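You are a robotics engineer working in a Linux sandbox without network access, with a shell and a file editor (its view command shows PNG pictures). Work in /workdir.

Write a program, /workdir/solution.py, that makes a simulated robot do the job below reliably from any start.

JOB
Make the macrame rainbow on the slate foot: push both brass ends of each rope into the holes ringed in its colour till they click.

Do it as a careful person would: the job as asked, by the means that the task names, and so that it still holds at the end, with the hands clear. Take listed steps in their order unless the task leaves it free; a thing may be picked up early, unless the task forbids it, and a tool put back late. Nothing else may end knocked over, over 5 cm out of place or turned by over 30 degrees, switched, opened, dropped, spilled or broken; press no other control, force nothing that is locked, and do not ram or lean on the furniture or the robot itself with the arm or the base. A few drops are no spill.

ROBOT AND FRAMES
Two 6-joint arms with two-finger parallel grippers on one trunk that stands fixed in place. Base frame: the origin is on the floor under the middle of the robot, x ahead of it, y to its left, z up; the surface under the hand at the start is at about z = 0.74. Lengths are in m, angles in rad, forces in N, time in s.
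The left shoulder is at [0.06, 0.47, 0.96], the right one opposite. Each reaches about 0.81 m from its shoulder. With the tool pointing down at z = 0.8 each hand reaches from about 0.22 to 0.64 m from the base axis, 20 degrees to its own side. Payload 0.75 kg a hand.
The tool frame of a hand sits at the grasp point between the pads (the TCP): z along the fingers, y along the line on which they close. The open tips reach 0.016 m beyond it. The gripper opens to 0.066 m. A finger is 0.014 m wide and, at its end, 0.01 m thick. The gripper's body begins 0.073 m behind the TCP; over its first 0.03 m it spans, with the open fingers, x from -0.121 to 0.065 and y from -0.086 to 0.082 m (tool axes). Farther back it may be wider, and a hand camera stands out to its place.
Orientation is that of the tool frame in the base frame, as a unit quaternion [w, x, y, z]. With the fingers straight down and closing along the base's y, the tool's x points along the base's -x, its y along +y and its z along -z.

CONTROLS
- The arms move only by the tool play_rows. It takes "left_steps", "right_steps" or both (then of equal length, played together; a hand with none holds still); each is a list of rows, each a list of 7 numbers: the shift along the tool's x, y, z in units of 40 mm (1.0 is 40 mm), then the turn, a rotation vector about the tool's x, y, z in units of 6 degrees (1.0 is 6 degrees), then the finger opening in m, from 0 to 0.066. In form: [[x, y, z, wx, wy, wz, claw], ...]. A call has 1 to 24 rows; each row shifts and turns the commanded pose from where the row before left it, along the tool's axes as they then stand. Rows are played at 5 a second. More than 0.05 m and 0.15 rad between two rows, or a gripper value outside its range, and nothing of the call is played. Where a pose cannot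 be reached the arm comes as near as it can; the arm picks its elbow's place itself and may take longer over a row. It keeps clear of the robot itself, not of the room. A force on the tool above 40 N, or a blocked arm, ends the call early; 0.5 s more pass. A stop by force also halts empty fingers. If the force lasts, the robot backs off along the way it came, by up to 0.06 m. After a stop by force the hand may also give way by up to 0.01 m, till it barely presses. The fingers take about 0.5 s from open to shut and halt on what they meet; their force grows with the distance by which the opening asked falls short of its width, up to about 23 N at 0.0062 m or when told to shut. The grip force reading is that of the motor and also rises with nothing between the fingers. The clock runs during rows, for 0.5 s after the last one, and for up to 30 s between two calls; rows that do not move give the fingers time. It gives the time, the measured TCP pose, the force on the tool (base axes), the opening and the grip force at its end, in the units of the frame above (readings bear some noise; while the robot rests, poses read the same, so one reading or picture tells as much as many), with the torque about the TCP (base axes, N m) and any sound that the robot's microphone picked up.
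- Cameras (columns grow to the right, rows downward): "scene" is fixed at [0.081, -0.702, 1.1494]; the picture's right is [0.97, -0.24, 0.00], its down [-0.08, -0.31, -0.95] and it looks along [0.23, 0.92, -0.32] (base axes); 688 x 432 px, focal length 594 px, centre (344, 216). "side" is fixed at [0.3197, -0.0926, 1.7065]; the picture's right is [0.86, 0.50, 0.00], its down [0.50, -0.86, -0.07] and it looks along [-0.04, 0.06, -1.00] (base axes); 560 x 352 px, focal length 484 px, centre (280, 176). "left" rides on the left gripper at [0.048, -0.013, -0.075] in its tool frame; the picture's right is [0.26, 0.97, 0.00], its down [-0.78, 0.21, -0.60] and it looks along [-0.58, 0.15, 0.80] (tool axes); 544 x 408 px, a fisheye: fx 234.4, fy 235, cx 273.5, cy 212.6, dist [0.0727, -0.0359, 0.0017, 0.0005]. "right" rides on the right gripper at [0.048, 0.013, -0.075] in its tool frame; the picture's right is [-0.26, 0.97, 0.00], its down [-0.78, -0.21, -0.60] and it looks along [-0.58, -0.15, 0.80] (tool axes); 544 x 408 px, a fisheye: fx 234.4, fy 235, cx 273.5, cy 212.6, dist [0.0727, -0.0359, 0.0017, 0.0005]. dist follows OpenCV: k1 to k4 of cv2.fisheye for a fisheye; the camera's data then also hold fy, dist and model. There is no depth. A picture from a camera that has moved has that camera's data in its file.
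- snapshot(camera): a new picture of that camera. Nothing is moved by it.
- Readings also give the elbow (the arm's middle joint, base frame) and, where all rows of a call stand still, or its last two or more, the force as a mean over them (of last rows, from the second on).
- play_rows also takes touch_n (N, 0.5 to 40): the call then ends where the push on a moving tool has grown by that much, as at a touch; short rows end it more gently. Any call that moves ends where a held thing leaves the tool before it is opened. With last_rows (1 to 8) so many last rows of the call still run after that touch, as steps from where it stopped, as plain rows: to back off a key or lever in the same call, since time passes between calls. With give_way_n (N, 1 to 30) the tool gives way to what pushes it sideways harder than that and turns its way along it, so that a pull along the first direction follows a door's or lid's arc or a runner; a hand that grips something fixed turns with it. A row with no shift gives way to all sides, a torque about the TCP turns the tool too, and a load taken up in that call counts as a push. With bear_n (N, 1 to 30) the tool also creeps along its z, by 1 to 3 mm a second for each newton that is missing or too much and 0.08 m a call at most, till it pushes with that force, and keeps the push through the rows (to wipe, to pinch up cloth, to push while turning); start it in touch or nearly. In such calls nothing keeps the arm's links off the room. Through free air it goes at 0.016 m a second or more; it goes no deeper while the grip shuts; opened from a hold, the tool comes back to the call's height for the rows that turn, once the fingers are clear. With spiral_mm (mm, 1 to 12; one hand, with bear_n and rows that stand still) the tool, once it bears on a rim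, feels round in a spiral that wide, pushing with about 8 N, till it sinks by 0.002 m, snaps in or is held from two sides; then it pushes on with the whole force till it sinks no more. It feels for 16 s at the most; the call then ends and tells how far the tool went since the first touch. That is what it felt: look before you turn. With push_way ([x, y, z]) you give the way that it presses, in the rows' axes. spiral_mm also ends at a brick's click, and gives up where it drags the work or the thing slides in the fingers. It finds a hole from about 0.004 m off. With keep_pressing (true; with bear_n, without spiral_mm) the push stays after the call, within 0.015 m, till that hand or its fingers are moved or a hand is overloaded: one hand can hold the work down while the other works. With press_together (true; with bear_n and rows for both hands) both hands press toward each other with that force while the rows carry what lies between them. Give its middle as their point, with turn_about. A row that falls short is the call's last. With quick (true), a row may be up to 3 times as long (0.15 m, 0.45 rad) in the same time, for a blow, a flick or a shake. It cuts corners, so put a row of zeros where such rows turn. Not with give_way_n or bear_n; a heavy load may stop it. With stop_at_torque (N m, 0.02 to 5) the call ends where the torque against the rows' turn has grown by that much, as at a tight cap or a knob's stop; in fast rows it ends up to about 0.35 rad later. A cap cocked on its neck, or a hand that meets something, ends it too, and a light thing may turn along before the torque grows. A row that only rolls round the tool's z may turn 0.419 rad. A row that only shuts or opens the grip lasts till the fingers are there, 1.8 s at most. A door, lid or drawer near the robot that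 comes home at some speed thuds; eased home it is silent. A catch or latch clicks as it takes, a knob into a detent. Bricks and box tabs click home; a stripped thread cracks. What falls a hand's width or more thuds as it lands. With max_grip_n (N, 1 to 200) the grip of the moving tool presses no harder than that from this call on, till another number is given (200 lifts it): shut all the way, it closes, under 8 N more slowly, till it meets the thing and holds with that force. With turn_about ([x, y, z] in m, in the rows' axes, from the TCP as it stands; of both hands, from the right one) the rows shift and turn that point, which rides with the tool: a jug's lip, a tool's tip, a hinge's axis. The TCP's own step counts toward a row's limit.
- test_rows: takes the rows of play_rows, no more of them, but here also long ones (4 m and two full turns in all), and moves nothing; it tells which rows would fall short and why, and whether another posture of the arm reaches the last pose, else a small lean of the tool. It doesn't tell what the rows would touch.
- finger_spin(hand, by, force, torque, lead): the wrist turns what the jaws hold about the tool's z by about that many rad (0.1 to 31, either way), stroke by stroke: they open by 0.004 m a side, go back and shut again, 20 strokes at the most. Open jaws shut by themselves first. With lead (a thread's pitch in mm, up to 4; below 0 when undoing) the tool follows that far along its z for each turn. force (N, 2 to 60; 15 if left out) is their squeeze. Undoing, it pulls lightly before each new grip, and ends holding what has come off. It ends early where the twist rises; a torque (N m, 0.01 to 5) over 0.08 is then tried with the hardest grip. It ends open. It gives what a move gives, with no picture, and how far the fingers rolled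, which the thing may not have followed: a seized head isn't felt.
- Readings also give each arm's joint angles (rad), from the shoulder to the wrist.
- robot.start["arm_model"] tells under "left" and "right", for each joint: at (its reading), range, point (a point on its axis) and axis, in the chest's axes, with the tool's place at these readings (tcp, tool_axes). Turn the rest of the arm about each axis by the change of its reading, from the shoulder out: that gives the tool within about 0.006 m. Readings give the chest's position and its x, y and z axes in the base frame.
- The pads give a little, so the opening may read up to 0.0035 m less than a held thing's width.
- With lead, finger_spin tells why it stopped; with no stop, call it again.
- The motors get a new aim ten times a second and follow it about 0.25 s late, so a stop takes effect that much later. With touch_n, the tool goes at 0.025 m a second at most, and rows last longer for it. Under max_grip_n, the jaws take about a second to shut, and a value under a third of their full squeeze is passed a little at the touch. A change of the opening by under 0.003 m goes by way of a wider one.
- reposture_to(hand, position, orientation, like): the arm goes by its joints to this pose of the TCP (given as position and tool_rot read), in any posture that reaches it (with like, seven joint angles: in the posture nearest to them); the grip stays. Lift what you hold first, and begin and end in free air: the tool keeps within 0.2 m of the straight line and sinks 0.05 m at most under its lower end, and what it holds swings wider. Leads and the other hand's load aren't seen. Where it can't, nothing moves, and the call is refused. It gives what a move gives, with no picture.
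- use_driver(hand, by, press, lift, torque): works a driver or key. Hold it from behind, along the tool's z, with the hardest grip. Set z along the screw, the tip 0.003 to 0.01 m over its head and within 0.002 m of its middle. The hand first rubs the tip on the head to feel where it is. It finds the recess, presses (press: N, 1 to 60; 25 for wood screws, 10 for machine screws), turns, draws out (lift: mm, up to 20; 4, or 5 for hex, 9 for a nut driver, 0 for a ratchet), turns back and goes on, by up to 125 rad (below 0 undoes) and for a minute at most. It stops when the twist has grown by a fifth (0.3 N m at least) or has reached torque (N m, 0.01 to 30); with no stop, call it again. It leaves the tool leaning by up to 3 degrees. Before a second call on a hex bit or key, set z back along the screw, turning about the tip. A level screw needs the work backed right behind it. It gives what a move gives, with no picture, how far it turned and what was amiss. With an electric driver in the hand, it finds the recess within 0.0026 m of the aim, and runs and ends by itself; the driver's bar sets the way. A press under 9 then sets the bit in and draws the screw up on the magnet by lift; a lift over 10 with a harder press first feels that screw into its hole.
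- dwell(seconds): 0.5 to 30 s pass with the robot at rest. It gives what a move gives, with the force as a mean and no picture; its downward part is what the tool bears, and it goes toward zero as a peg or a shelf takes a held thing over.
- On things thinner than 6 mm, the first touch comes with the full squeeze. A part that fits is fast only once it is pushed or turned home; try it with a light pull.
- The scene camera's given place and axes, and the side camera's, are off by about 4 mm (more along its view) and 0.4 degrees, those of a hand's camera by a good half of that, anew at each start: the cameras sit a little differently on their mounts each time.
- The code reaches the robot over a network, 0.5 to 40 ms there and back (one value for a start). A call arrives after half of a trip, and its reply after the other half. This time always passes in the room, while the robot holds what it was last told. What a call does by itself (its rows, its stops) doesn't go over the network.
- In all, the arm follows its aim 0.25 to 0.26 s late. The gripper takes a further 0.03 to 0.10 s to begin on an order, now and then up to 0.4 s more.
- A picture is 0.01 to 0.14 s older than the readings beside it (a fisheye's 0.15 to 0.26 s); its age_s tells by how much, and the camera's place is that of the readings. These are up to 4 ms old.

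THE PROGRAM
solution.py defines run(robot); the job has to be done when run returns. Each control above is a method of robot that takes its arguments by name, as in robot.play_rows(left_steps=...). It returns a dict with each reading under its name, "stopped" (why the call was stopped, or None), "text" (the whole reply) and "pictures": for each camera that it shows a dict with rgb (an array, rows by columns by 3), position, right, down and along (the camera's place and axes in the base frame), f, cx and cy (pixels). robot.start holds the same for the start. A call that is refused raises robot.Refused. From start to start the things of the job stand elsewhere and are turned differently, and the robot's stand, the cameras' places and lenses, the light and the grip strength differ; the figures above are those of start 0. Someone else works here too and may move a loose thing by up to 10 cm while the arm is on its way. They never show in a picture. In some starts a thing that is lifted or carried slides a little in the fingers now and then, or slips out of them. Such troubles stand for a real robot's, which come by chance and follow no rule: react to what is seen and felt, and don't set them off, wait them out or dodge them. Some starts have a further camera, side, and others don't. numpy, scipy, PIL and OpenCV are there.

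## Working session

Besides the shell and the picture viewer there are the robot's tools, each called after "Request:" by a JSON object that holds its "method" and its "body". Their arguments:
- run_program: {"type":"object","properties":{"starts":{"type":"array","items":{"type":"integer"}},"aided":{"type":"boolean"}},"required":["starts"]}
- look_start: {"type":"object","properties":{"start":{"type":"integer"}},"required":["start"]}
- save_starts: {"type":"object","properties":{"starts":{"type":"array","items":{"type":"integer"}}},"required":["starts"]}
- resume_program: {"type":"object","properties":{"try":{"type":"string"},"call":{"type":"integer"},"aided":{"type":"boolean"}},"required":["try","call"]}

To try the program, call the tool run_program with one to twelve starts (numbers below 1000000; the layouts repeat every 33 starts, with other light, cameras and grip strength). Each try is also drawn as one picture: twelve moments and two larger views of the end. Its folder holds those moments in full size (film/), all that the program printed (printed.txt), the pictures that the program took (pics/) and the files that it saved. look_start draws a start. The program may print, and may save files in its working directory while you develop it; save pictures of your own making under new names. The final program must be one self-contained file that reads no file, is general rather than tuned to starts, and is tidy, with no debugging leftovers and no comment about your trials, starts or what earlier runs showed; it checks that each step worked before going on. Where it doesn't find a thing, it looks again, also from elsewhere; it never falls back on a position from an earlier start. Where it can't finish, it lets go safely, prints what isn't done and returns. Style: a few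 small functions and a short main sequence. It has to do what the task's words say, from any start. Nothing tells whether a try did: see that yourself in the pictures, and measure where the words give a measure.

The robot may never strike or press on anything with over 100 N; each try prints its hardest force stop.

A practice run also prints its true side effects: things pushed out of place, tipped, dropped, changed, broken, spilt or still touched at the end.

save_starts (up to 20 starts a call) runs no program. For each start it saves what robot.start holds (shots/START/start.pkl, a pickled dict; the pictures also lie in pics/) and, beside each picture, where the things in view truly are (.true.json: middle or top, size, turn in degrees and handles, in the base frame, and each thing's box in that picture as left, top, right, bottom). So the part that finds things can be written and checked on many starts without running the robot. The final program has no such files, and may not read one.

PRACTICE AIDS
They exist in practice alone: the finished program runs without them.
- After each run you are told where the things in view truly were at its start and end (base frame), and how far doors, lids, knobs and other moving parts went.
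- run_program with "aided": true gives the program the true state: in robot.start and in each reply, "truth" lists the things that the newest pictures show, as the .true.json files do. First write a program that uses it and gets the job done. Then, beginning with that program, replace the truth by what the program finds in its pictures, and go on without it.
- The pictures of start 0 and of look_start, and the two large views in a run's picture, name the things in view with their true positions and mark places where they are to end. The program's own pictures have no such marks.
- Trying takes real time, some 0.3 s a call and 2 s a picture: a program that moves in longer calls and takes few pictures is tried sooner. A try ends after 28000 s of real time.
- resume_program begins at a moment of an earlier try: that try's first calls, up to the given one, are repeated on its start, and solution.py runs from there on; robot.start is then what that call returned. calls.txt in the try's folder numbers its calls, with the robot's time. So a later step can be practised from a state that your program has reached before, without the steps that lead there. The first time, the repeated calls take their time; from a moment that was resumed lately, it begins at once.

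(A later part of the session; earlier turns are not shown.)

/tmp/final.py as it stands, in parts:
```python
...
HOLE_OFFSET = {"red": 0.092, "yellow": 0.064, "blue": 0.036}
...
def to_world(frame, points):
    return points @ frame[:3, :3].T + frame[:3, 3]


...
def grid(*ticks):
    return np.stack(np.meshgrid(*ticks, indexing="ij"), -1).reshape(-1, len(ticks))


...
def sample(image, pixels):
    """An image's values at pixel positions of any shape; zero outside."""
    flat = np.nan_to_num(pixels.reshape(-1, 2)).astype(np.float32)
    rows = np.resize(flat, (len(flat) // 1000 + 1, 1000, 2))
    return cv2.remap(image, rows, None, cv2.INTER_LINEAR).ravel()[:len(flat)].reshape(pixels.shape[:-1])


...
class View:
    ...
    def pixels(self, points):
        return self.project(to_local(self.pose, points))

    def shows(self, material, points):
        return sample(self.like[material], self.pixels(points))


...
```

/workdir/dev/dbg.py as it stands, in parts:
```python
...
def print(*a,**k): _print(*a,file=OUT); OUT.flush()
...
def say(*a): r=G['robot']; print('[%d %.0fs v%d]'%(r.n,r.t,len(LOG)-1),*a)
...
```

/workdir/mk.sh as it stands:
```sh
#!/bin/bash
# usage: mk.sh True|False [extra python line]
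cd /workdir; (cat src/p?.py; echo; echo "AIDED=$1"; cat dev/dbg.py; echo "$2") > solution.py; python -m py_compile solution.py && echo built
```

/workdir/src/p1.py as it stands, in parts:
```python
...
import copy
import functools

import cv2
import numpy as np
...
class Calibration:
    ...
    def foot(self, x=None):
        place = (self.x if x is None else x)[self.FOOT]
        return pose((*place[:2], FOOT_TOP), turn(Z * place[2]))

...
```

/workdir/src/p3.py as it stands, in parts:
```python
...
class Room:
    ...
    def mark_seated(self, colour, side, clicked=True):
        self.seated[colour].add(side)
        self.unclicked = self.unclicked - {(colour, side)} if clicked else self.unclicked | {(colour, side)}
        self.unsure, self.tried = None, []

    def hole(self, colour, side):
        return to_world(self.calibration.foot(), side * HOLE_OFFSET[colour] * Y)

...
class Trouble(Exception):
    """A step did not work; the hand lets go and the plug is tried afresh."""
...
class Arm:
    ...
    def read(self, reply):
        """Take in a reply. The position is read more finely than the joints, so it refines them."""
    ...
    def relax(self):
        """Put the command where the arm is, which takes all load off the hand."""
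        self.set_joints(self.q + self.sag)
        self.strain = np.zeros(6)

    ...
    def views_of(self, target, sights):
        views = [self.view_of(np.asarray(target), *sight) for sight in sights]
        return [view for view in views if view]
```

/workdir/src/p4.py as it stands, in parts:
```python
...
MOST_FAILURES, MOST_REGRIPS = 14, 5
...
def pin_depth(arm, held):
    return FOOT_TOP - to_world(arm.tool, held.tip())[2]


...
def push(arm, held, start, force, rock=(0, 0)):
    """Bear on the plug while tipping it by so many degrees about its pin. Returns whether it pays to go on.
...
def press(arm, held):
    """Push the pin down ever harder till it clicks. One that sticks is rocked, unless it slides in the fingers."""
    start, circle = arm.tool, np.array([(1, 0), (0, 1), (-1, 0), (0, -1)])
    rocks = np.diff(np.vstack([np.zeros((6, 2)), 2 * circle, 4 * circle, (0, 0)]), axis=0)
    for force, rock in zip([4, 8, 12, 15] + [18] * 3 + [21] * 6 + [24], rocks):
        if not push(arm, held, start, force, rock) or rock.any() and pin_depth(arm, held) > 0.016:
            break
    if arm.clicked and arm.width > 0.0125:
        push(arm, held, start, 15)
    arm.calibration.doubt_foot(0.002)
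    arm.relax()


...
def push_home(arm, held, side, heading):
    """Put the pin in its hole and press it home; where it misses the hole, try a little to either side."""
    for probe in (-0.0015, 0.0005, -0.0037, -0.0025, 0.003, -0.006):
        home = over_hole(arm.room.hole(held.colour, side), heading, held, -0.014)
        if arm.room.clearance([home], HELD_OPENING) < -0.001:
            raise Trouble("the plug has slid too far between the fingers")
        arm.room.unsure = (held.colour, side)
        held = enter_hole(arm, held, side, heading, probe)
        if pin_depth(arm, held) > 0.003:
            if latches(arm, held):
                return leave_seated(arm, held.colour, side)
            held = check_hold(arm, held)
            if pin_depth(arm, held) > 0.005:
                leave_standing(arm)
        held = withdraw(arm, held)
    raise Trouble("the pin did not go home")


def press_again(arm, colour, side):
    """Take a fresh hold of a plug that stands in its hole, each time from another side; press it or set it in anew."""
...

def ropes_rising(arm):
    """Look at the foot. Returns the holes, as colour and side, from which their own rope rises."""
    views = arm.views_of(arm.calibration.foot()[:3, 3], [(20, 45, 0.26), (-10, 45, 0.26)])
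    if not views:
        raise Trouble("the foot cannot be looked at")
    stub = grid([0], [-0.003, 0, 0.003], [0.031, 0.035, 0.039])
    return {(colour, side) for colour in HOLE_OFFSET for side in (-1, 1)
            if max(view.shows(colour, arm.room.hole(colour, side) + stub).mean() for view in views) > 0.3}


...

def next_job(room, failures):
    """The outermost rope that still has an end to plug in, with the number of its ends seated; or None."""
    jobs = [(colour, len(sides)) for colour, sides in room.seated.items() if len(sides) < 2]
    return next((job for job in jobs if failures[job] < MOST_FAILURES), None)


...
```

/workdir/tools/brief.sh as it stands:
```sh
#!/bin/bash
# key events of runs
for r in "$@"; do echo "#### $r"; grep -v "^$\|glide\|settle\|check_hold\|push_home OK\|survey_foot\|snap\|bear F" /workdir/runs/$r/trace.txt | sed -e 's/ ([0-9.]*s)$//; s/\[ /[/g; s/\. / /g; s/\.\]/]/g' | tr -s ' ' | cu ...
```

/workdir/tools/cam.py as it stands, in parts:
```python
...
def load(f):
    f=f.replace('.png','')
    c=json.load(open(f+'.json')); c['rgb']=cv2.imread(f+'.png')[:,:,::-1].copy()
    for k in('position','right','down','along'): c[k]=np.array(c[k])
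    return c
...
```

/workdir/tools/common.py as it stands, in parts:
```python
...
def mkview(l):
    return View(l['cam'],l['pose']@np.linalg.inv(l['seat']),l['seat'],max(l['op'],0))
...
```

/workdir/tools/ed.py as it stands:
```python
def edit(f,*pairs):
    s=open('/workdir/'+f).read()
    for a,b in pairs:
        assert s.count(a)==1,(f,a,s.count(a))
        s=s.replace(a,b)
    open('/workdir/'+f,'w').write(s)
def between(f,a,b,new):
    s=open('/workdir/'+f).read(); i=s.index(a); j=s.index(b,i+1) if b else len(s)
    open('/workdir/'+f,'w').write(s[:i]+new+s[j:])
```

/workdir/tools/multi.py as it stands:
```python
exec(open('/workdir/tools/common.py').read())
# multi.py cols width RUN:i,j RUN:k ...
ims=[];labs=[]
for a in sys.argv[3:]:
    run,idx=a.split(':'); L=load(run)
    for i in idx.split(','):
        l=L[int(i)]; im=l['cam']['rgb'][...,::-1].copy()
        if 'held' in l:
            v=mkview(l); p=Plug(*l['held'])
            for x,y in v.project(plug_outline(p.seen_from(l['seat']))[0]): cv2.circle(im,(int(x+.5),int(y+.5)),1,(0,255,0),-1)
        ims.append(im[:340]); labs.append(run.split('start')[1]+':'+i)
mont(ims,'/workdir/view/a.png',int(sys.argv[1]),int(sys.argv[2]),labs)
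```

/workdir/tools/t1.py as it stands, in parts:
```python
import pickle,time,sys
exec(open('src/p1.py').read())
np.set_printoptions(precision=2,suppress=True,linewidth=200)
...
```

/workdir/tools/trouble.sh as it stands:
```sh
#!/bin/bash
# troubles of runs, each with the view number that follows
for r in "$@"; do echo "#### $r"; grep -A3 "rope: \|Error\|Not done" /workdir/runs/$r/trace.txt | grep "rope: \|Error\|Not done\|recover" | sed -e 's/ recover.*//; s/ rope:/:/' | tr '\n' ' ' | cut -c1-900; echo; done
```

```bash
cd /workdir; tools/trouble.sh $(cd runs; ls -d 060_*); tools/brief.sh 060_start589 | cut -c1-170 | grep -v "refine_plug\|sidestep" | sed -n 1,110p
```

```text
#### 060_start589
red: the plug is hidden, or not where it was seen [84 103s v21] red: something is in the fingers' way [125 148s v31] red: something is in the fingers' way [158 200s v37] blue: the pin did not go home blue: an end of the red rope has come out [761 963s v138] red: no loose end can be gripped [772 974s v141] red: no loose end can be gripped [790 992s v145] red: the fingers closed on nothing, or on the wrong thing [827 1039s v153] red: no loose end can be gripped [845 1056s v158] red: no loose end can be gripped [861 1074s v162] red: the fingers closed on nothing, or on the wrong thing [904 1126s v170] red: no loose end can be gripped [915 1136s v173] red: no loose end can be gripped [933 1155s v177] red: no loose end can be gripped [952 1173s v183] red: no loose end can be gripped [962 1184s v186] red: no loose end can be gripped [980 1202s v190] red: no loose end can be gripped [999 1220s 

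#### 060_start594
yellow: no loose end can be gripped [323 390s v63] yellow: the grip is too shallow [364 440s v70] 

#### 060_start595
red: the plug is hidden, or not where it was seen [173 207s v34] 

#### 060_start596

#### 060_start600

#### 060_start601

#### 060_start602
red: the arm fell short: stopped in row 1 (right hand): the held thing left the tool; the commanded pose is now the measured one [59 63s v14] red: the plug is hidden, or not where it was seen [86 92s v22] red: the plug is hidden, or not where it was seen [192 223s v43] 

#### 060_start604
red: the arm fell short: stopped in row 1 (right hand): the held thing left the tool; the commanded pose is now the measured one [100 129s v22] blue: the arm fell short: stopped in row 8 (right hand): the held thing left the tool; the commanded pose is now the measured one [481 596s v93] 

#### 060_start622
red: the grip is too shallow [58 64s v15] red: the plug is hidden, or not where it was seen [85 93s v24] red: out of reach [115 124s v33] yellow: something is in the fingers' way [346 404s v83] 

#### 060_start637
yellow: the plug slipped out of the fingers yellow: the fingers closed on nothing, or on the wrong thing [392 496s v70] 

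#### 060_start655
red: the plug slipped out of the fingers red: the arm fell short: stopped in row 7 (right hand): the held thing left the tool; the commanded pose is now the measured one [198 254s v46] 

#### 060_start670

#### 060_start589
[34 28s v10] loose_ends red 0.74@[320 25 748][0.1 -1 0 ] 0.73@[256 -54 749][-0.5 -0.9 -0.1]
[40 35s v12] loose_ends red 0.75@[209 -14 784][-0.2 -0.5 0.8] 0.75@[256 -55 749][-0.5 -0.9 -0.1]
[40 35s v12] plan_grasp cost 1.38 at [256 -55 749] (foot [-248 -4 -23]) ax [-0.51 -0.86 -0.07] z [-0.2 -0.36 -0.91] op 0.020 y-0.0 wrist 1
[40 35s v12] plan_drag cost 1.02 at [282 -10 748] (foot [-236 45 -24]) ax [0.04 1 0 ] z [0.01 0.26 -0.97] op 0.038 y-0.0 wrist 1 shift [ 60 -220 8] n2
[56 73s v12] drag_clear done
[75 89s v18] loose_ends red 0.71@[374 -110 749][0.9 -0.4 -0 ] 0.70@[334 -274 749][-0.1 -1 -0.1]
[81 96s v20] loose_ends red 0.75@[334 -274 749][-0.1 -1 -0.1] 0.74@[374 -110 749][0.9 -0.3 -0 ]
[81 96s v20] plan_grasp cost 0.56 at [374 -110 749] (foot [-121 -27 -23]) ax [0.94 -0.35 -0.04] z [0.39 -0.19 -0.9 ] op 0.021 y3.5 wrist 1
[81 96s v20] bends_left False
red rope: the plug is hidden, or not where it was seen
[84 103s v21] recover opening 0.066
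[106 122s v27] loose_ends red 0.72@[374 -109 747][0.9 -0.4 -0 ] 0.72@[334 -274 749][-0.1 -1 -0.1]
[112 128s v29] loose_ends red 0.77@[334 -274 749][-0.1 -1 -0.1] 0.74@[374 -110 748][0.9 -0.4 -0 ]
[112 128s v29] plan_grasp cost 0.68 at [334 -274 749] (foot [-116 -196 -23]) ax [-0.06 -1 -0.07] z [0.05 -0.41 -0.91] op 0.021 y-3.5 wrist 1
[112 128s v29] bends_left True
red rope: something is in the fingers' way
[125 148s v31] recover opening 0.066
[144 164s v37] loose_ends red 0.84@[333 -274 749][-0.1 -1 -0.1] 0.69@[374 -110 752][0.9 -0.3 -0.2]
[144 164s v37] plan_grasp cost 1.22 at [374 -110 752] (foot [-121 -27 -20]) ax [0.92 -0.32 -0.23] z [0.13 -0.48 -0.87] op 0.020 y0.0 wrist 1
[144 164s v37] plan_drag cost 1.29 at [343 -204 748] (foot [-126 -126 -24]) ax [-0.43 0.9 0 ] z [-0.21 0.45 -0.87] op 0.038 y-0.0 wrist 1 shift [-80 -120 8] n2
red rope: something is in the fingers' way
[158 200s v37] recover opening 0.066
[176 215s v43] loose_ends red 0.73@[328 -266 749][-0.1 -1 -0.1] 0.72@[380 -108 749][1 -0.3 0 ]
[182 222s v45] loose_ends red 0.79@[329 -267 749][-0.1 -1 -0.1] 0.78@[380 -108 749][1 -0.3 0 ]
[182 222s v45] plan_grasp cost 2.04 at [329 -267 749] (foot [-124 -190 -23]) ax [-0.07 -1 -0.05] z [0.12 -0.43 -0.89] op 0.021 y-3.5 wrist 1
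[182 222s v45] plan_drag cost 0.09 at [380 -108 748] (foot [-116 -24 -24]) ax [-0.96 0.27 0 ] z [0.01 0.04 -1 ] op 0.029 y-0.0 wrist 1 shift [-100 -140 8] n2
[195 258s v45] drag_clear done
[214 274s v51] loose_ends red 0.77@[280 -237 749][1 -0.3 -0.1]
[214 274s v51] plan_grasp none
[214 274s v51] plan_drag cost 0.84 at [279 -212 748] (foot [-186 -151 -24]) ax [0.3 0.96 0 ] z [-0.03 0.01 -1 ] op 0.029 y0.0 wrist 1 shift [140 -220 8] n2
[230 312s v51] drag_clear done
[250 329s v57] loose_ends red 0.77@[284 -512 748][-0.9 -0.4 -0 ]
[250 329s v57] plan_grasp cost 0.46 at [284 -512 748] (foot [-103 -439 -24]) ax [-0.9 -0.44 -0 ] z [-0.43 -0.17 -0.88] op 0.029 y-0.0 wrist 1
[250 329s v57] bends_left True
[263 345s v60] pick_up held [3.4 -0 13.5] ang 62 fit 0.55 w 0.0140
[279 364s v62] carry_first heading -0 side -1
[288 375s v64] enter_hole probe -1.5 depth 4.5 tip [-1.1 -91.9 -4.5]
[294 382s v64] press True depth 13.7
[311 401s v67] loose_ends red 0.73@[437 -134 758][-0.8 -0.1 -0.6]
[320 410s v69] loose_ends red 0.87@[437 -134 758][-0.8 -0.1 -0.6]
[320 410s v69] plan_grasp cost 0.73 at [437 -134 758] (foot [-54 -34 -14]) ax [-0.77 -0.09 -0.63] z [0.17 -0.42 -0.89] op 0.021 y-3.5 wrist 1
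[337 433s v72] pick_up held [0.8 -0 11.4] ang 67 fit 0.58 w 0.0142
[343 439s v72] carry_second heading 8
[352 450s v74] enter_hole probe -1.5 depth 6.7 tip [-0.5 91.7 -6.7]
[359 459s v74] press True depth 13.7
[371 473s v76] inspect {'red': {1, -1}, 'yellow': set(), 'blue': set()}
[393 490s v82] loose_ends yellow 0.72@[357 -324 747][-1 0.1 -0 ] 0.70@[403 -449 747][-0.7 -0.7 0 ]
[403 500s v84] loose_ends yellow 0.91@[403 -449 747][-0.7 -0.7 0 ]
[403 500s v84] plan_grasp cost 0.30 at [403 -449 747] (foot [ -2 -347 -25]) ax [-0.73 -0.69 0 ] z [-0.35 -0.32 -0.88] op 0.029 y0.0 wrist 1
[403 500s v84] bends_left True
[419 521s v87] pick_up held [5.8 0 15.3] ang 62 fit 0.47 w 0.0141
[436 540s v89] carry_first heading -0 side -1
[449 557s v91] enter_hole probe -1.5 depth 6.5 tip [-0.5 -63.9 -6.5]
[455 564s v91] press True depth 13.9
[472 584s v94] loose_ends yellow 0.85@[449 -116 766][-0.4 -0.1 -0.9]
[472 584s v94] plan_grasp none
[472 584s v94] plan_rehang cost 0.35 at [461 -113 793] (foot [-35 -8 21]) ax [-0.39 -0.09 -0.92] z [0.87 -0.36 -0.33] op 0.029 y0.0 wrist 1 shift [-12.1 18 39 ]
[484 610s v94] drag_clear done
[495 620s v97] loose_ends yellow 0.86@[448 -119 766][-0.4 -0.1 -0.9]
[495 620s v97] plan_grasp cost 3.29 at [448 -119 766] (foot [-46 -17 -6]) ax [-0.41 -0.11 -0.91] z [0.35 -0.28 -0.89] op 0.021 y-3.5 wrist 1
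[506 634s v100] pick_up held [6.3 -0 15 ] ang 59 fit 0.62 w 0.0145
[511 639s v100] carry_second heading 0
[528 661s v103] enter_hole probe -1.5 depth 6.4 tip [-1.2 64.2 -6.4]
[534 668s v103] press True depth 13.9
[546 684s v105] inspect {'red': {1, -1}, 'yellow': {1, -1}, 'blue': set()}
[568 702s v111] loose_ends blue 0.91@[359 -342 748][0.9 -0.3 -0 ] 0.89@[346 -389 750][0.9 -0.3 0 ]
[568 702s v111] plan_grasp cost 3.27 at [359 -342 748] (foot [-71 -256 -24]) ax [0.95 -0.32 -0.02] z [0.32 -0.46 -0.83] op 0.021 y-3.5 wrist 1
[568 702s v111] plan_drag cost 0.05 at [320 -331 748] (foot [-112 -256 -24]) ax [0.98 -0.21 0 ] z [-0.01 -0.04 -1 ] op 0.029 y0.0 wrist 1 shift [40 40 8] n2
[583 736s v111] drag_clear done
[607 756s v117] loose_ends blue 0.91@[367 -366 749][0.8 -0.6 0 ] 0.90@[394 -308 748][0.9 -0.4 -0 ]
[607 756s v117] plan_grasp cost 0.12 at [367 -366 749] (foot [-58 -277 -23]) ax [0.82 -0.57 0.02] z [0.38 -0.31 -0.87] op 0.029 y0.0 wrist 1
[607 756s v117] bends_left False
[621 775s v120] pick_up held [2.2 -0 14.5] ang 66 fit 0.44 w 0.0141
 [626] REFUSED reposture_to it found no way there; nothing moved
[638 796s v122] carry_first heading 0 side 1
[650 812s v124] enter_hole probe -1.5 depth 1.2 tip [0.4 37.2 -1.2]
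[655 818s v125] withdraw depth -5.3
[659 825s v125] enter_hole probe 0.5 depth 1.9 tip [1.6 36.7 -1.9]
[664 830s v126] withdraw depth -5.7
[676 848s v127] enter_hole probe -3.7 depth 0.5 tip [-1.7 38 -0.5]
[681 853s v128] withdraw depth -7.3
[701 881s v130] enter_hole probe -2.5 depth 1.2 tip [-0.1 37.1 -1.2]
[706 887s v131] withdraw depth -5.5
[726 915s v133] enter_hole probe 3.0 depth 0.6 tip [4.2 38.9 -0.6]
[731 920s v134] withdraw depth -5.4
[743 939s v135] enter_hole probe -6.0 depth -0.1 tip [-5.6 38.5 0.1]
[747 943s v136] withdraw depth -4.4
blue rope: the pin did not go home
[755 958s v136] recover opening 0.066
blue rope: an end of the red rope has come out
[761 963s v138] recover opening 0.066
 [762 964.7 reposture_to] {'heard': 'thud'}
[772 974s v141] loose_ends red 
[772 974s v141] plan_grasp none
[772 974s v141] plan_rehang none
red rope: no loose end can be gripped
[772 974s v141] recover opening 0.066
[790 992s v145] loose_ends red 
[790 992s v145] plan_grasp none
[790 992s v145] plan_rehang none
red rope: no loose end can be gripped
[790 992s v145] recover opening 0.066
[803 1004s v149] loose_ends red 0.37@[497 -51 858][-0.9 0.5 0.1]
[809 1011s v151] loose_ends red 0.32@[462 -188 795][0.2 -0.5 -0.8]
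[809 1011s v151] plan_grasp cost 0.91 at [462 -188 795] (foot [-14 -81 23]) ax [0.19 -0.5 -0.84] z [0.76 0.31 -0.57] op 0.021 y-3.5 wrist 1
red rope: the fingers closed on nothing, or on the wrong thing
[827 1039s v153] recover opening 0.066
[838 1049s v156] loose_ends red 0.31@[520 -96 884][0.4 -0.9 -0.1]
[845 1056s v158] loose_ends red 
```

```bash
cd /workdir; sed -n '/carry_first heading 0 side 1/,/come out/p' runs/060_start589/trace.txt | grep -v "glide\|settle" | cut -c1-190; python tools/multi.py 4 480 060_start589:120,122,123,124,125,127,130,133,135,136,137,138
```

```text
[638 796s v122] carry_first heading 0 side 1 (30.5s)
[639 796s v123] check_hold c [ 2.9  0.  12.3] ang 66.7 yaw 0.1 fit 0.68 tip [-3.2 35.   5.8] rings 57 F [-6. -8.  4.] w 0.0141 (1.0s)
[646 805s v124] check_hold c [ 2.8  0.  12.4] ang 65.4 yaw 0.1 fit 0.68 tip [-0.4 36.2  2.9] rings 52 F [0. 4. 0.] w 0.0141 (1.1s)
[650 812s v124] enter_hole probe -1.5 depth 1.2 tip [ 0.4 37.2 -1.2] (40.9s)
[655 818s v125] check_hold c [ 2.8  0.  12.2] ang 65.6 yaw 0.1 fit 0.70 tip [-0.2 36.   5.3] rings 53 F [ 4.  6. -6.] w 0.0141 (1.0s)
[655 818s v125] withdraw depth -5.3 (16.6s)
[659 825s v125] enter_hole probe 0.5 depth 1.9 tip [ 1.6 36.7 -1.9] (15.5s)
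[664 830s v126] check_hold c [ 2.9  0.  12.2] ang 64.8 yaw 0.1 fit 0.68 tip [ 0.8 35.7  5.7] rings 54 F [ 5.  9. -7.] w 0.0141 (1.0s)
[664 830s v126] withdraw depth -5.7 (11.5s)
[672 840s v127] check_hold c [ 2.8  0.  12.1] ang 65.9 yaw 0.1 fit 0.64 tip [-4.6 36.4  4.1] rings 55 F [ 2.  2. -5.] w 0.0141 (0.9s)
[676 848s v127] enter_hole probe -3.7 depth 0.5 tip [-1.7 38.  -0.5] (27.4s)
[681 853s v128] check_hold c [ 2.8  0.  12.2] ang 65.9 yaw 0.1 fit 0.68 tip [-2.6 37.4  7.3] rings 55 F [ 5.  9. -7.] w 0.0141 (1.0s)
[681 853s v128] withdraw depth -7.3 (12.3s)
[689 864s v129] check_hold c [ 2.7  0.  12.5] ang 66.1 yaw 0.1 fit 0.67 tip [-3.2 36.8  2.6] rings 52 F [-2. -4.  3.] w 0.0141 (1.2s)
[697 874s v130] check_hold c [ 2.8  0.  12.2] ang 66.1 yaw 0.1 fit 0.67 tip [-3.4 36.1  3.4] rings 51 F [ 5.  9. -6.] w 0.0141 (1.1s)
[701 881s v130] enter_hole probe -2.5 depth 1.2 tip [-0.1 37.1 -1.2] (69.1s)
[706 887s v131] check_hold c [ 2.8  0.  12.4] ang 66.5 yaw 0.1 fit 0.67 tip [-0.5 36.7  5.5] rings 53 F [ 6.  8. -8.] w 0.0141 (1.3s)
[706 887s v131] withdraw depth -5.5 (17.2s)
[714 897s v132] check_hold c [ 2.8  0.  12.4] ang 65.3 yaw 0.1 fit 0.71 tip [ 2.1 34.9  2.3] rings 51 F [-2. -4.  1.] w 0.0141 (1.1s)
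[722 908s v133] check_hold c [ 2.9  0.  12.1] ang 66.8 yaw 0.1 fit 0.67 tip [ 2.5 36.6  3.9] rings 50 F [-4. -5.  2.] w 0.0141 (1.1s)
[726 915s v133] enter_hole probe 3.0 depth 0.6 tip [ 4.2 38.9 -0.6] (81.9s)
[731 920s v134] check_hold c [ 2.8  0.  12.3] ang 66.4 yaw 0.1 fit 0.68 tip [ 3.4 36.9  5.4] rings 51 F [ 5.  7. -7.] w 0.0141 (1.1s)
[731 920s v134] withdraw depth -5.4 (15.7s)
[739 931s v135] check_hold c [ 2.7  0.  12.4] ang 65.4 yaw 0.1 fit 0.68 tip [-4.9 35.4  1.8] rings 51 F [ 2. -0.  2.] w 0.0141 (1.2s)
[743 939s v135] enter_hole probe -6.0 depth -0.1 tip [-5.6 38.5  0.1] (39.5s)
[747 943s v136] check_hold c [ 2.7  0.  12.4] ang 65.6 yaw 0.1 fit 0.67 tip [-5.7 38.6  4.4] rings 52 F [ 5.  9. -7.] w 0.0141 (1.2s)
[747 943s v136] withdraw depth -4.4 (8.8s)
blue rope: the pin did not go home
[755 958s v136] recover opening 0.066 (23.2s)
blue rope: an end of the red rope has come out
```

View /workdir/view/a.png

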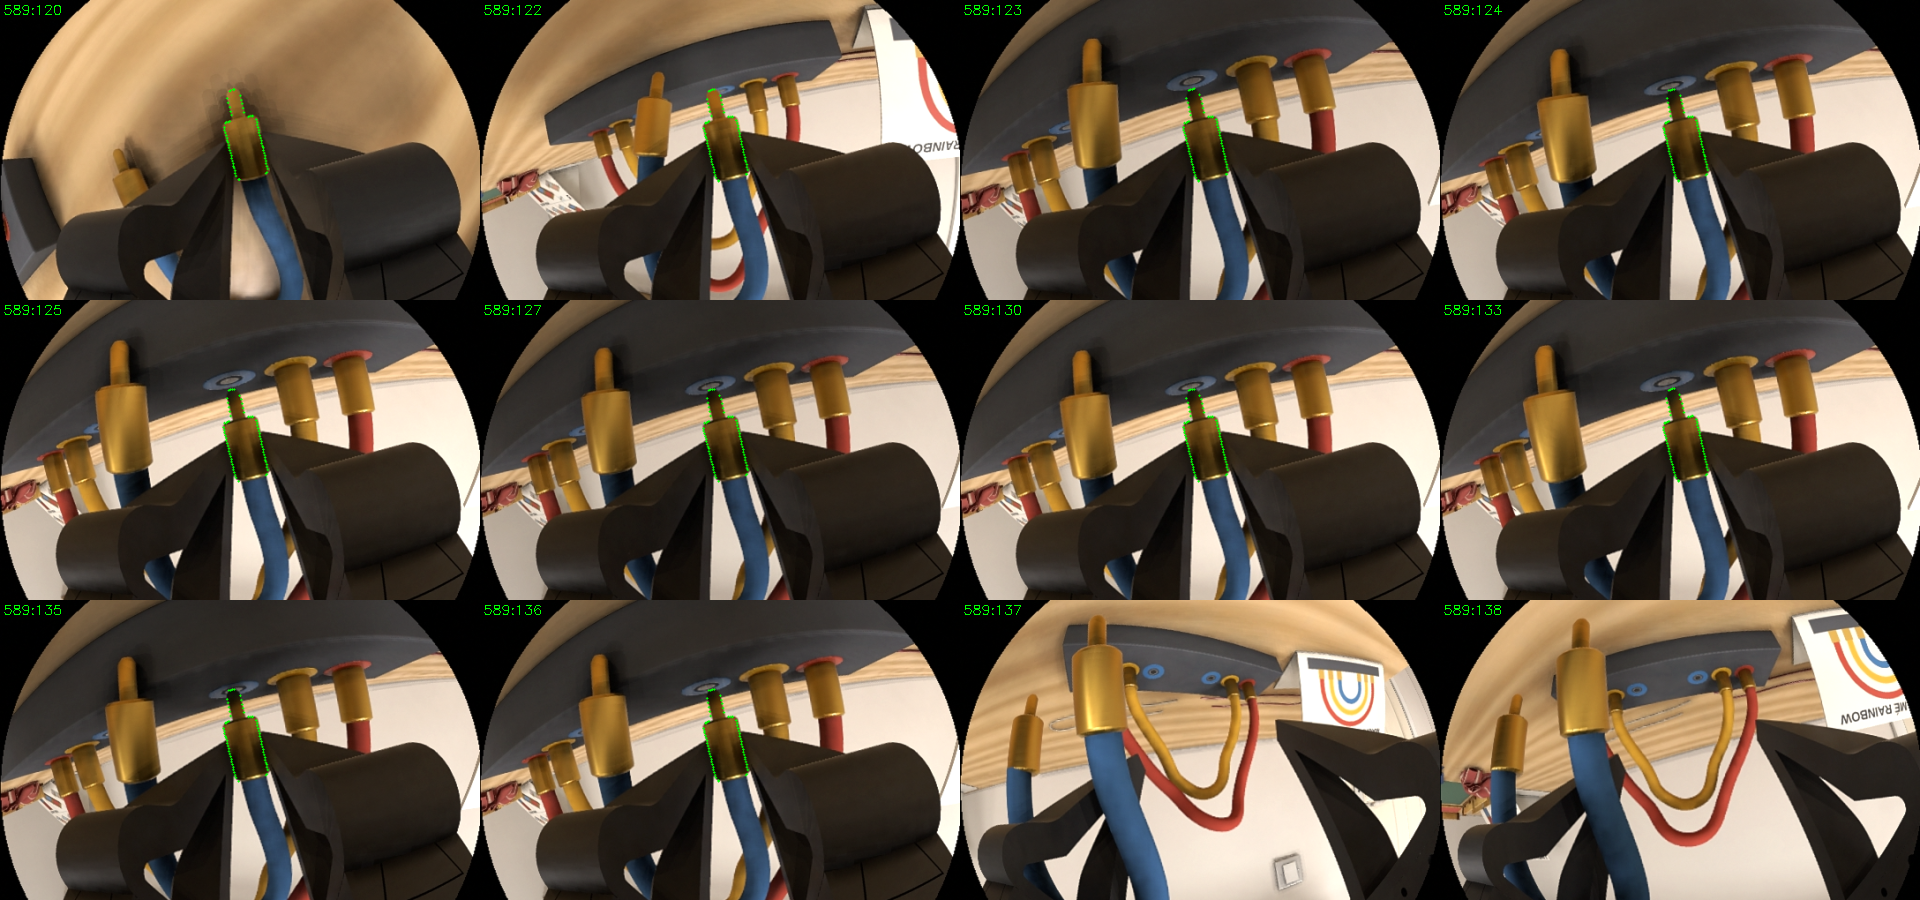

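```bash
cd /workdir; python tools/multi.py 4 480 060_start589:18,37,43,49,51,55,56,57,58,80,83,84; ls shots | head -50 | tr '\n' ' '; python - <<'E'
import json,glob,collections
S=collections.defaultdict(list)
for f in glob.glob('/workdir/shots/*/pics/*.true.json'):
    d=json.load(open(f)); d=d if isinstance(d,list) else d.get('things',d)
    for t in d: S[t['name']].append(t.get('centre') or t.get('top'))
import numpy as np
for k,v in S.items(): v=np.array(v); print(k,len(v),v.min(0),v.max(0))
E
```

```text
0 1 10 11 12 13 14 15 16 17 18 19 2 20 21 3 4 5 6 7 8 9 blue rope 88 [ 0.315 -0.282  0.747] [0.44  0.078 0.768]
blue rope brass end 176 [ 0.264 -0.234  0.748] [0.435 0.081 0.749]
yellow rope 88 [ 0.242 -0.176  0.747] [ 0.405 -0.009  0.76 ]
yellow rope brass end 176 [ 0.26  -0.202  0.748] [0.449 0.078 0.75 ]
red rope 88 [ 0.15  -0.322  0.743] [ 0.294 -0.022  0.758]
red rope brass end 176 [ 0.188 -0.325  0.748] [0.338 0.083 0.749]
rainbow picture card 88 [0.406 0.101 0.803] [0.529 0.208 0.803]
slate rainbow foot 88 [ 0.448 -0.17   0.756] [ 0.558 -0.052  0.756]
maroon cord 64 [ 0.616 -0.052  0.741] [0.666 0.098 0.741]
white cord 80 [ 0.616 -0.338  0.741] [ 0.666 -0.188  0.741]
```

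View /workdir/view/a.png

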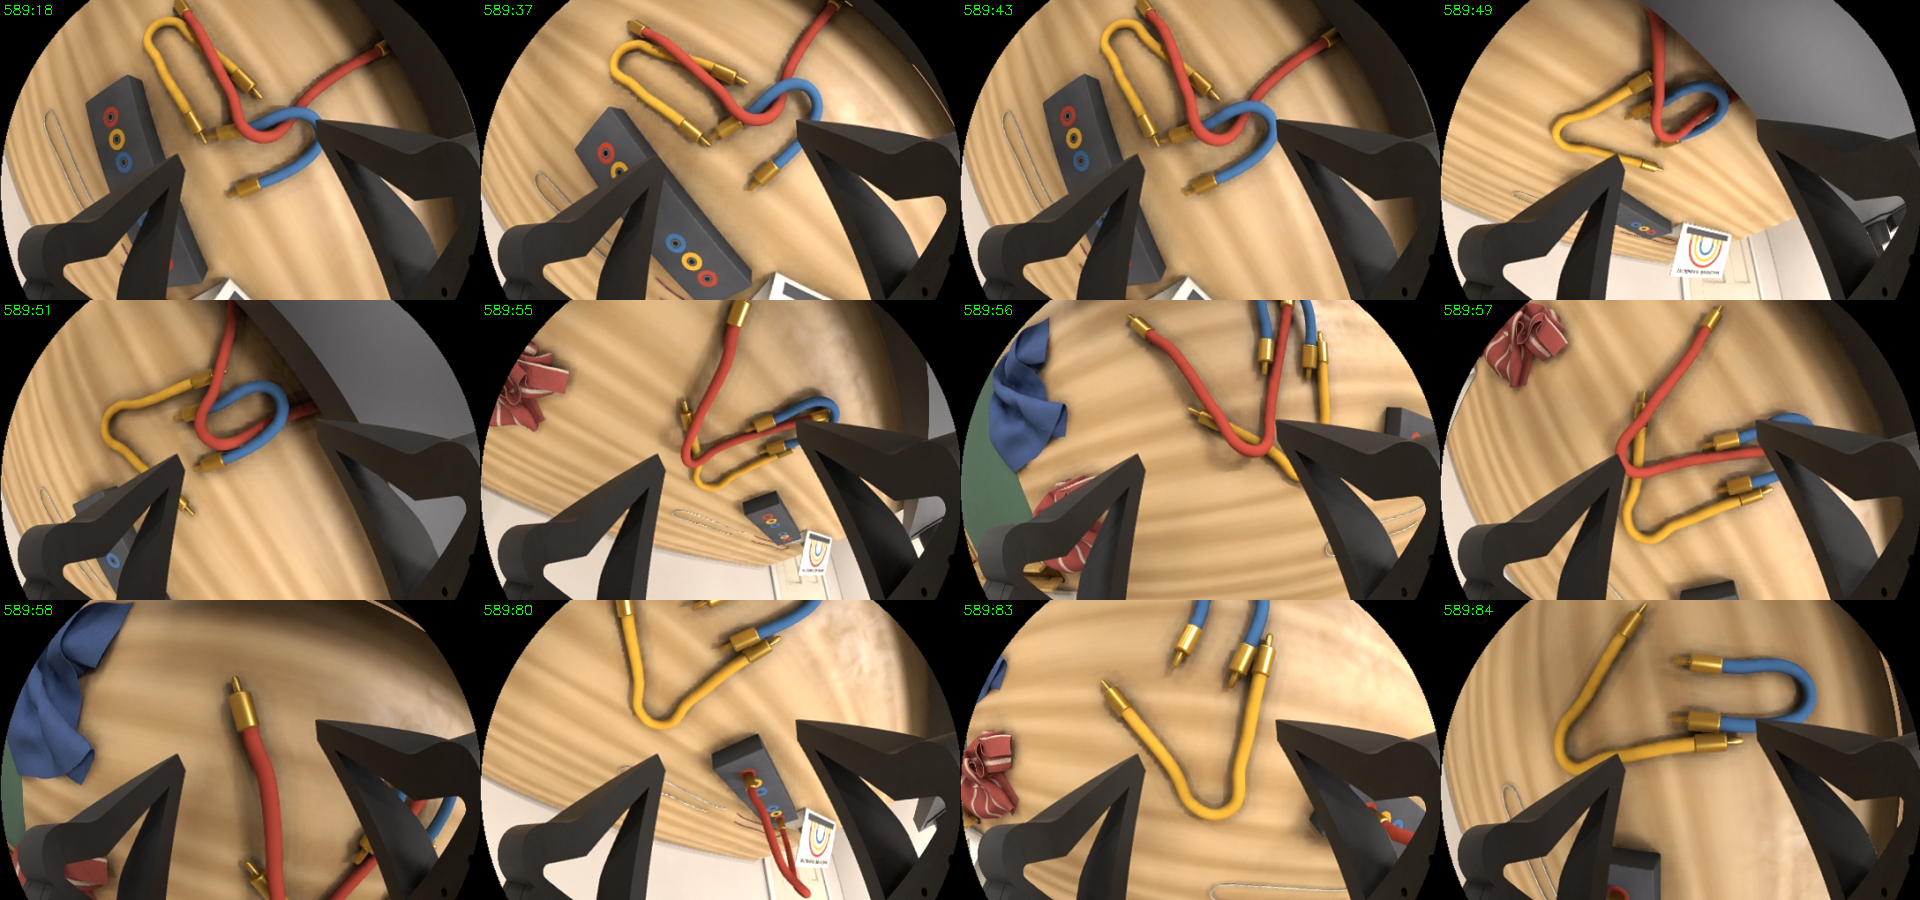

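```bash
cd /workdir; cat > tools/empty.py <<'E'
exec(open('/workdir/tools/common.py').read())
from multiprocessing import Pool
def one(run):
    try: L=load(run)
    except Exception: return []
    o=[]
    for k,l in enumerate(L):
        if 'ropes_rising' not in l['fn'] and 'survey_holes' not in l['fn']: continue
        v=mkview(l)
        T=[t for t in l['truth'] or [] if 'brass' in t['name']]
        for c in HOLE_OFFSET:
            for s in (-1,1):
                h=to_world(l['foot'],s*HOLE_OFFSET[c]*Y)
                a=np.arange(12)*np.pi/6; ring=h+0.0095*np.c_[np.cos(a),np.sin(a),0*a]
                o.append((run,k,c,s,s in l['seated'][c],any(np.linalg.norm(np.array(t['centre'])-h-0.006*Z)<0.014 for t in T),
                  v.shows(c,h+grid([0],[-0.003,0,0.003],[0.031,0.035,0.039])).mean(),v.shows(c,ring).mean(),v.shows('yellow',h+grid([0],[-0.003,0,0.003],[0.016,0.02])).mean(),
                  sample(v.grey*v.like['anything'],v.pixels(h+grid([-0.001,0.001],[-0.001,0.001],[0]))).mean()))
    return o
if __name__=='__main__':
    R=sum(Pool(2).map(one,sys.argv[1:],1),[]); print(len(R))
    for c in HOLE_OFFSET:
        for name,f in (('seated',lambda r:r[4] or r[5]),('empty',lambda r:not r[4] and not r[5])):
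            A=np.array([r[6:] for r in R if r[2]==c and f(r)])
            if len(A): print(c,name,len(A)); print(np.percentile(A,[0,2,10,50,90,98,100],axis=0).T)
    for r in R:
        if (r[4] or r[5]) and r[6]<0.3: print(r[:6],np.round(r[6:],2))
E
python tools/empty.py $(cd runs; ls -d 058_* 059_* 060_*)
```

```text
1728
red seated 560
[[0.    0.966 0.986 0.998 0.999 1.    1.   ]
 [0.    0.616 0.667 0.689 0.723 0.738 0.744]
 [0.704 0.821 0.896 0.985 0.999 1.    1.   ]
 [0.    0.    0.    0.    0.    0.001 0.096]]
red empty 16
[[0.007 0.007 0.007 0.009 0.01  0.011 0.011]
 [0.984 0.986 0.989 0.996 0.999 0.999 0.999]
 [0.007 0.007 0.007 0.007 0.007 0.007 0.007]
 [0.132 0.233 0.467 0.814 0.935 0.95  0.957]]
yellow seated 362
[[0.756 0.88  0.98  1.    1.    1.    1.   ]
 [0.941 0.97  0.981 0.996 0.999 1.    1.   ]
 [0.888 0.917 0.984 0.999 1.    1.    1.   ]
 [0.    0.    0.    0.    0.    0.017 0.06 ]]
yellow empty 214
[[0.007 0.007 0.007 0.01  0.014 0.016 0.025]
 [0.948 0.973 0.983 0.995 0.999 1.    1.   ]
 [0.007 0.007 0.007 0.007 0.007 0.007 0.007]
 [0.038 0.114 0.339 0.778 0.905 0.929 0.947]]
blue seated 160
[[0.456 0.656 0.692 0.824 0.928 0.945 0.962]
 [0.529 0.539 0.561 0.589 0.621 0.668 0.688]
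 [0.587 0.684 0.733 0.848 0.983 1.    1.   ]
 [0.    0.    0.    0.001 0.058 0.363 0.517]]
blue empty 416
[[0.    0.    0.    0.    0.    0.001 0.954]
 [0.037 0.364 0.858 0.921 0.954 0.969 0.975]
 [0.007 0.007 0.007 0.007 0.007 0.007 1.   ]
 [0.    0.025 0.946 0.971 0.985 0.989 0.991]]
('060_start589', 137, 'red', -1, True, True) [0. 0. 1. 0.]
('060_start589', 138, 'red', -1, True, True) [0. 0. 1. 0.]
```

```bash
cd /workdir; python - <<'E'
exec(open('/workdir/tools/ed.py').read())
f='src/p4.py'
between(f,'def ropes_rising(arm):','def next_job','''def survey_holes(arm):
    """Look at the foot. Returns the holes, as colour and side, seen with their plug in them, and those seen empty."""
    views = arm.views_of(arm.calibration.foot()[:3, 3], [(20, 45, 0.26), (-10, 45, 0.26)])
    if not views:
        raise Trouble("the foot cannot be looked at")
    stub, rim = grid([0], [-0.003, 0, 0.003], [-0.003, 0, 0.003]), grid([-0.007, 0.007], [-0.007, 0.007], [0])
    filled, empty = set(), set()
    for view, colour, side in itertools.product(views, HOLE_OFFSET, (-1, 1)):
        ring, brass, rope = (view.shows(material, arm.room.hole(colour, side) + points).mean() for material, points
                             in ((colour, rim), ("yellow", stub + 0.018 * Z), (colour, stub + 0.035 * Z)))
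        if min(brass, rope) > 0.3:
            filled.add((colour, side))
        elif ring > 0.5 and brass < 0.2:
            empty.add((colour, side))
    return filled, empty - filled


def inspect(arm):
    """Press home an end that was left standing in its hole, and strike off one that has left a finished arch."""
    room, (filled, empty) = arm.room, survey_holes(arm)
    if room.unsure in filled and room.regrips < MOST_REGRIPS:
        room.regrips += 1
        press_again(arm, *room.unsure)
    elif room.unsure in filled:
        room.mark_seated(*room.unsure, clicked=arm.clicked)
    elif room.unsure in empty:
        room.unsure = None
    for colour, side in empty:
        if len(room.seated[colour]) == 2:
            room.seated[colour].remove(side)
            raise Trouble(f"an end of the {colour} rope has come out")


''')
edit(f,
('''    for probe in (-0.0015, 0.0005, -0.0037, -0.0025, 0.003, -0.006):
''','''    for misses, probe in enumerate((-0.0015, 0.0005, -0.0037, -0.0005, -0.0025, 0.003, -0.006)):
'''),
('''        if pin_depth(arm, held) > 0.003:
''','''        if pin_depth(arm, held) > 0.003 or misses > 2:  # the rope's other end may be propping the hand up
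'''),
('''        if not push(arm, held, start, force, rock) or rock.any() and pin_depth(arm, held) > 0.016:
            break
''','''        if not push(arm, held, start, force, rock) or force > 15 and not 0.0055 < pin_depth(arm, held) < 0.016:
            break
'''),
('''    """Push the pin down ever harder till it clicks. One that sticks is rocked, unless it slides in the fingers."""
''','''    """Push the pin down ever harder till it clicks, rocking it if it sticks.

    The depth tells when to give up: too little and it has missed the hole, too much and it slides in the fingers.
    """
'''))
edit('src/p1.py',("import functools\n","import functools\nimport itertools\n"))
E
grep -h "PRESS p18 " runs/058_*/trace.txt runs/057_*/trace.txt | grep -v SNAP | awk '{print $4}' | sort | uniq -c;  grep -h "press True" runs/059_*/trace.txt runs/060_*/trace.txt | awk '{print int($NF=="" ? 0 : $7)}' | sort -n | uniq -c
```

```text
     10 z782
     20 z783
      4 z784
      1 z785
      1 z786
      1 z789
      1 12
    102 13
     37 14
      1 16
      1 18
```

```bash
cd /workdir; cat > dev/provoke.py <<'E'
_eh=enter_hole; CNT=collections.Counter()
def enter_hole(arm,held,side,heading,probe):
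    first=not arm.room.seated[held.colour]; CNT[held.colour,first]+=1
    if first and held.colour!='yellow' and CNT[held.colour,first]<=4: probe=-0.008
    return _eh(arm,held,side,heading,probe)
_pr=press
def press(arm,held):
    k=('p',held.colour,len(arm.room.seated[held.colour])); CNT[k]+=1
    if CNT[k]==1 and (k[2]==1 or held.colour=='yellow'):
        start=arm.tool
        for f in (4,8): push(arm,held,start,f)
        arm.relax(); say('short press',arm.clicked,pin_depth(arm,held)); return
    _pr(arm,held)
E
./mk.sh True "G['max']=30
$(cat dev/provoke.py)"; cat src/p?.py | awk 'length>120'
```

```text
built
```

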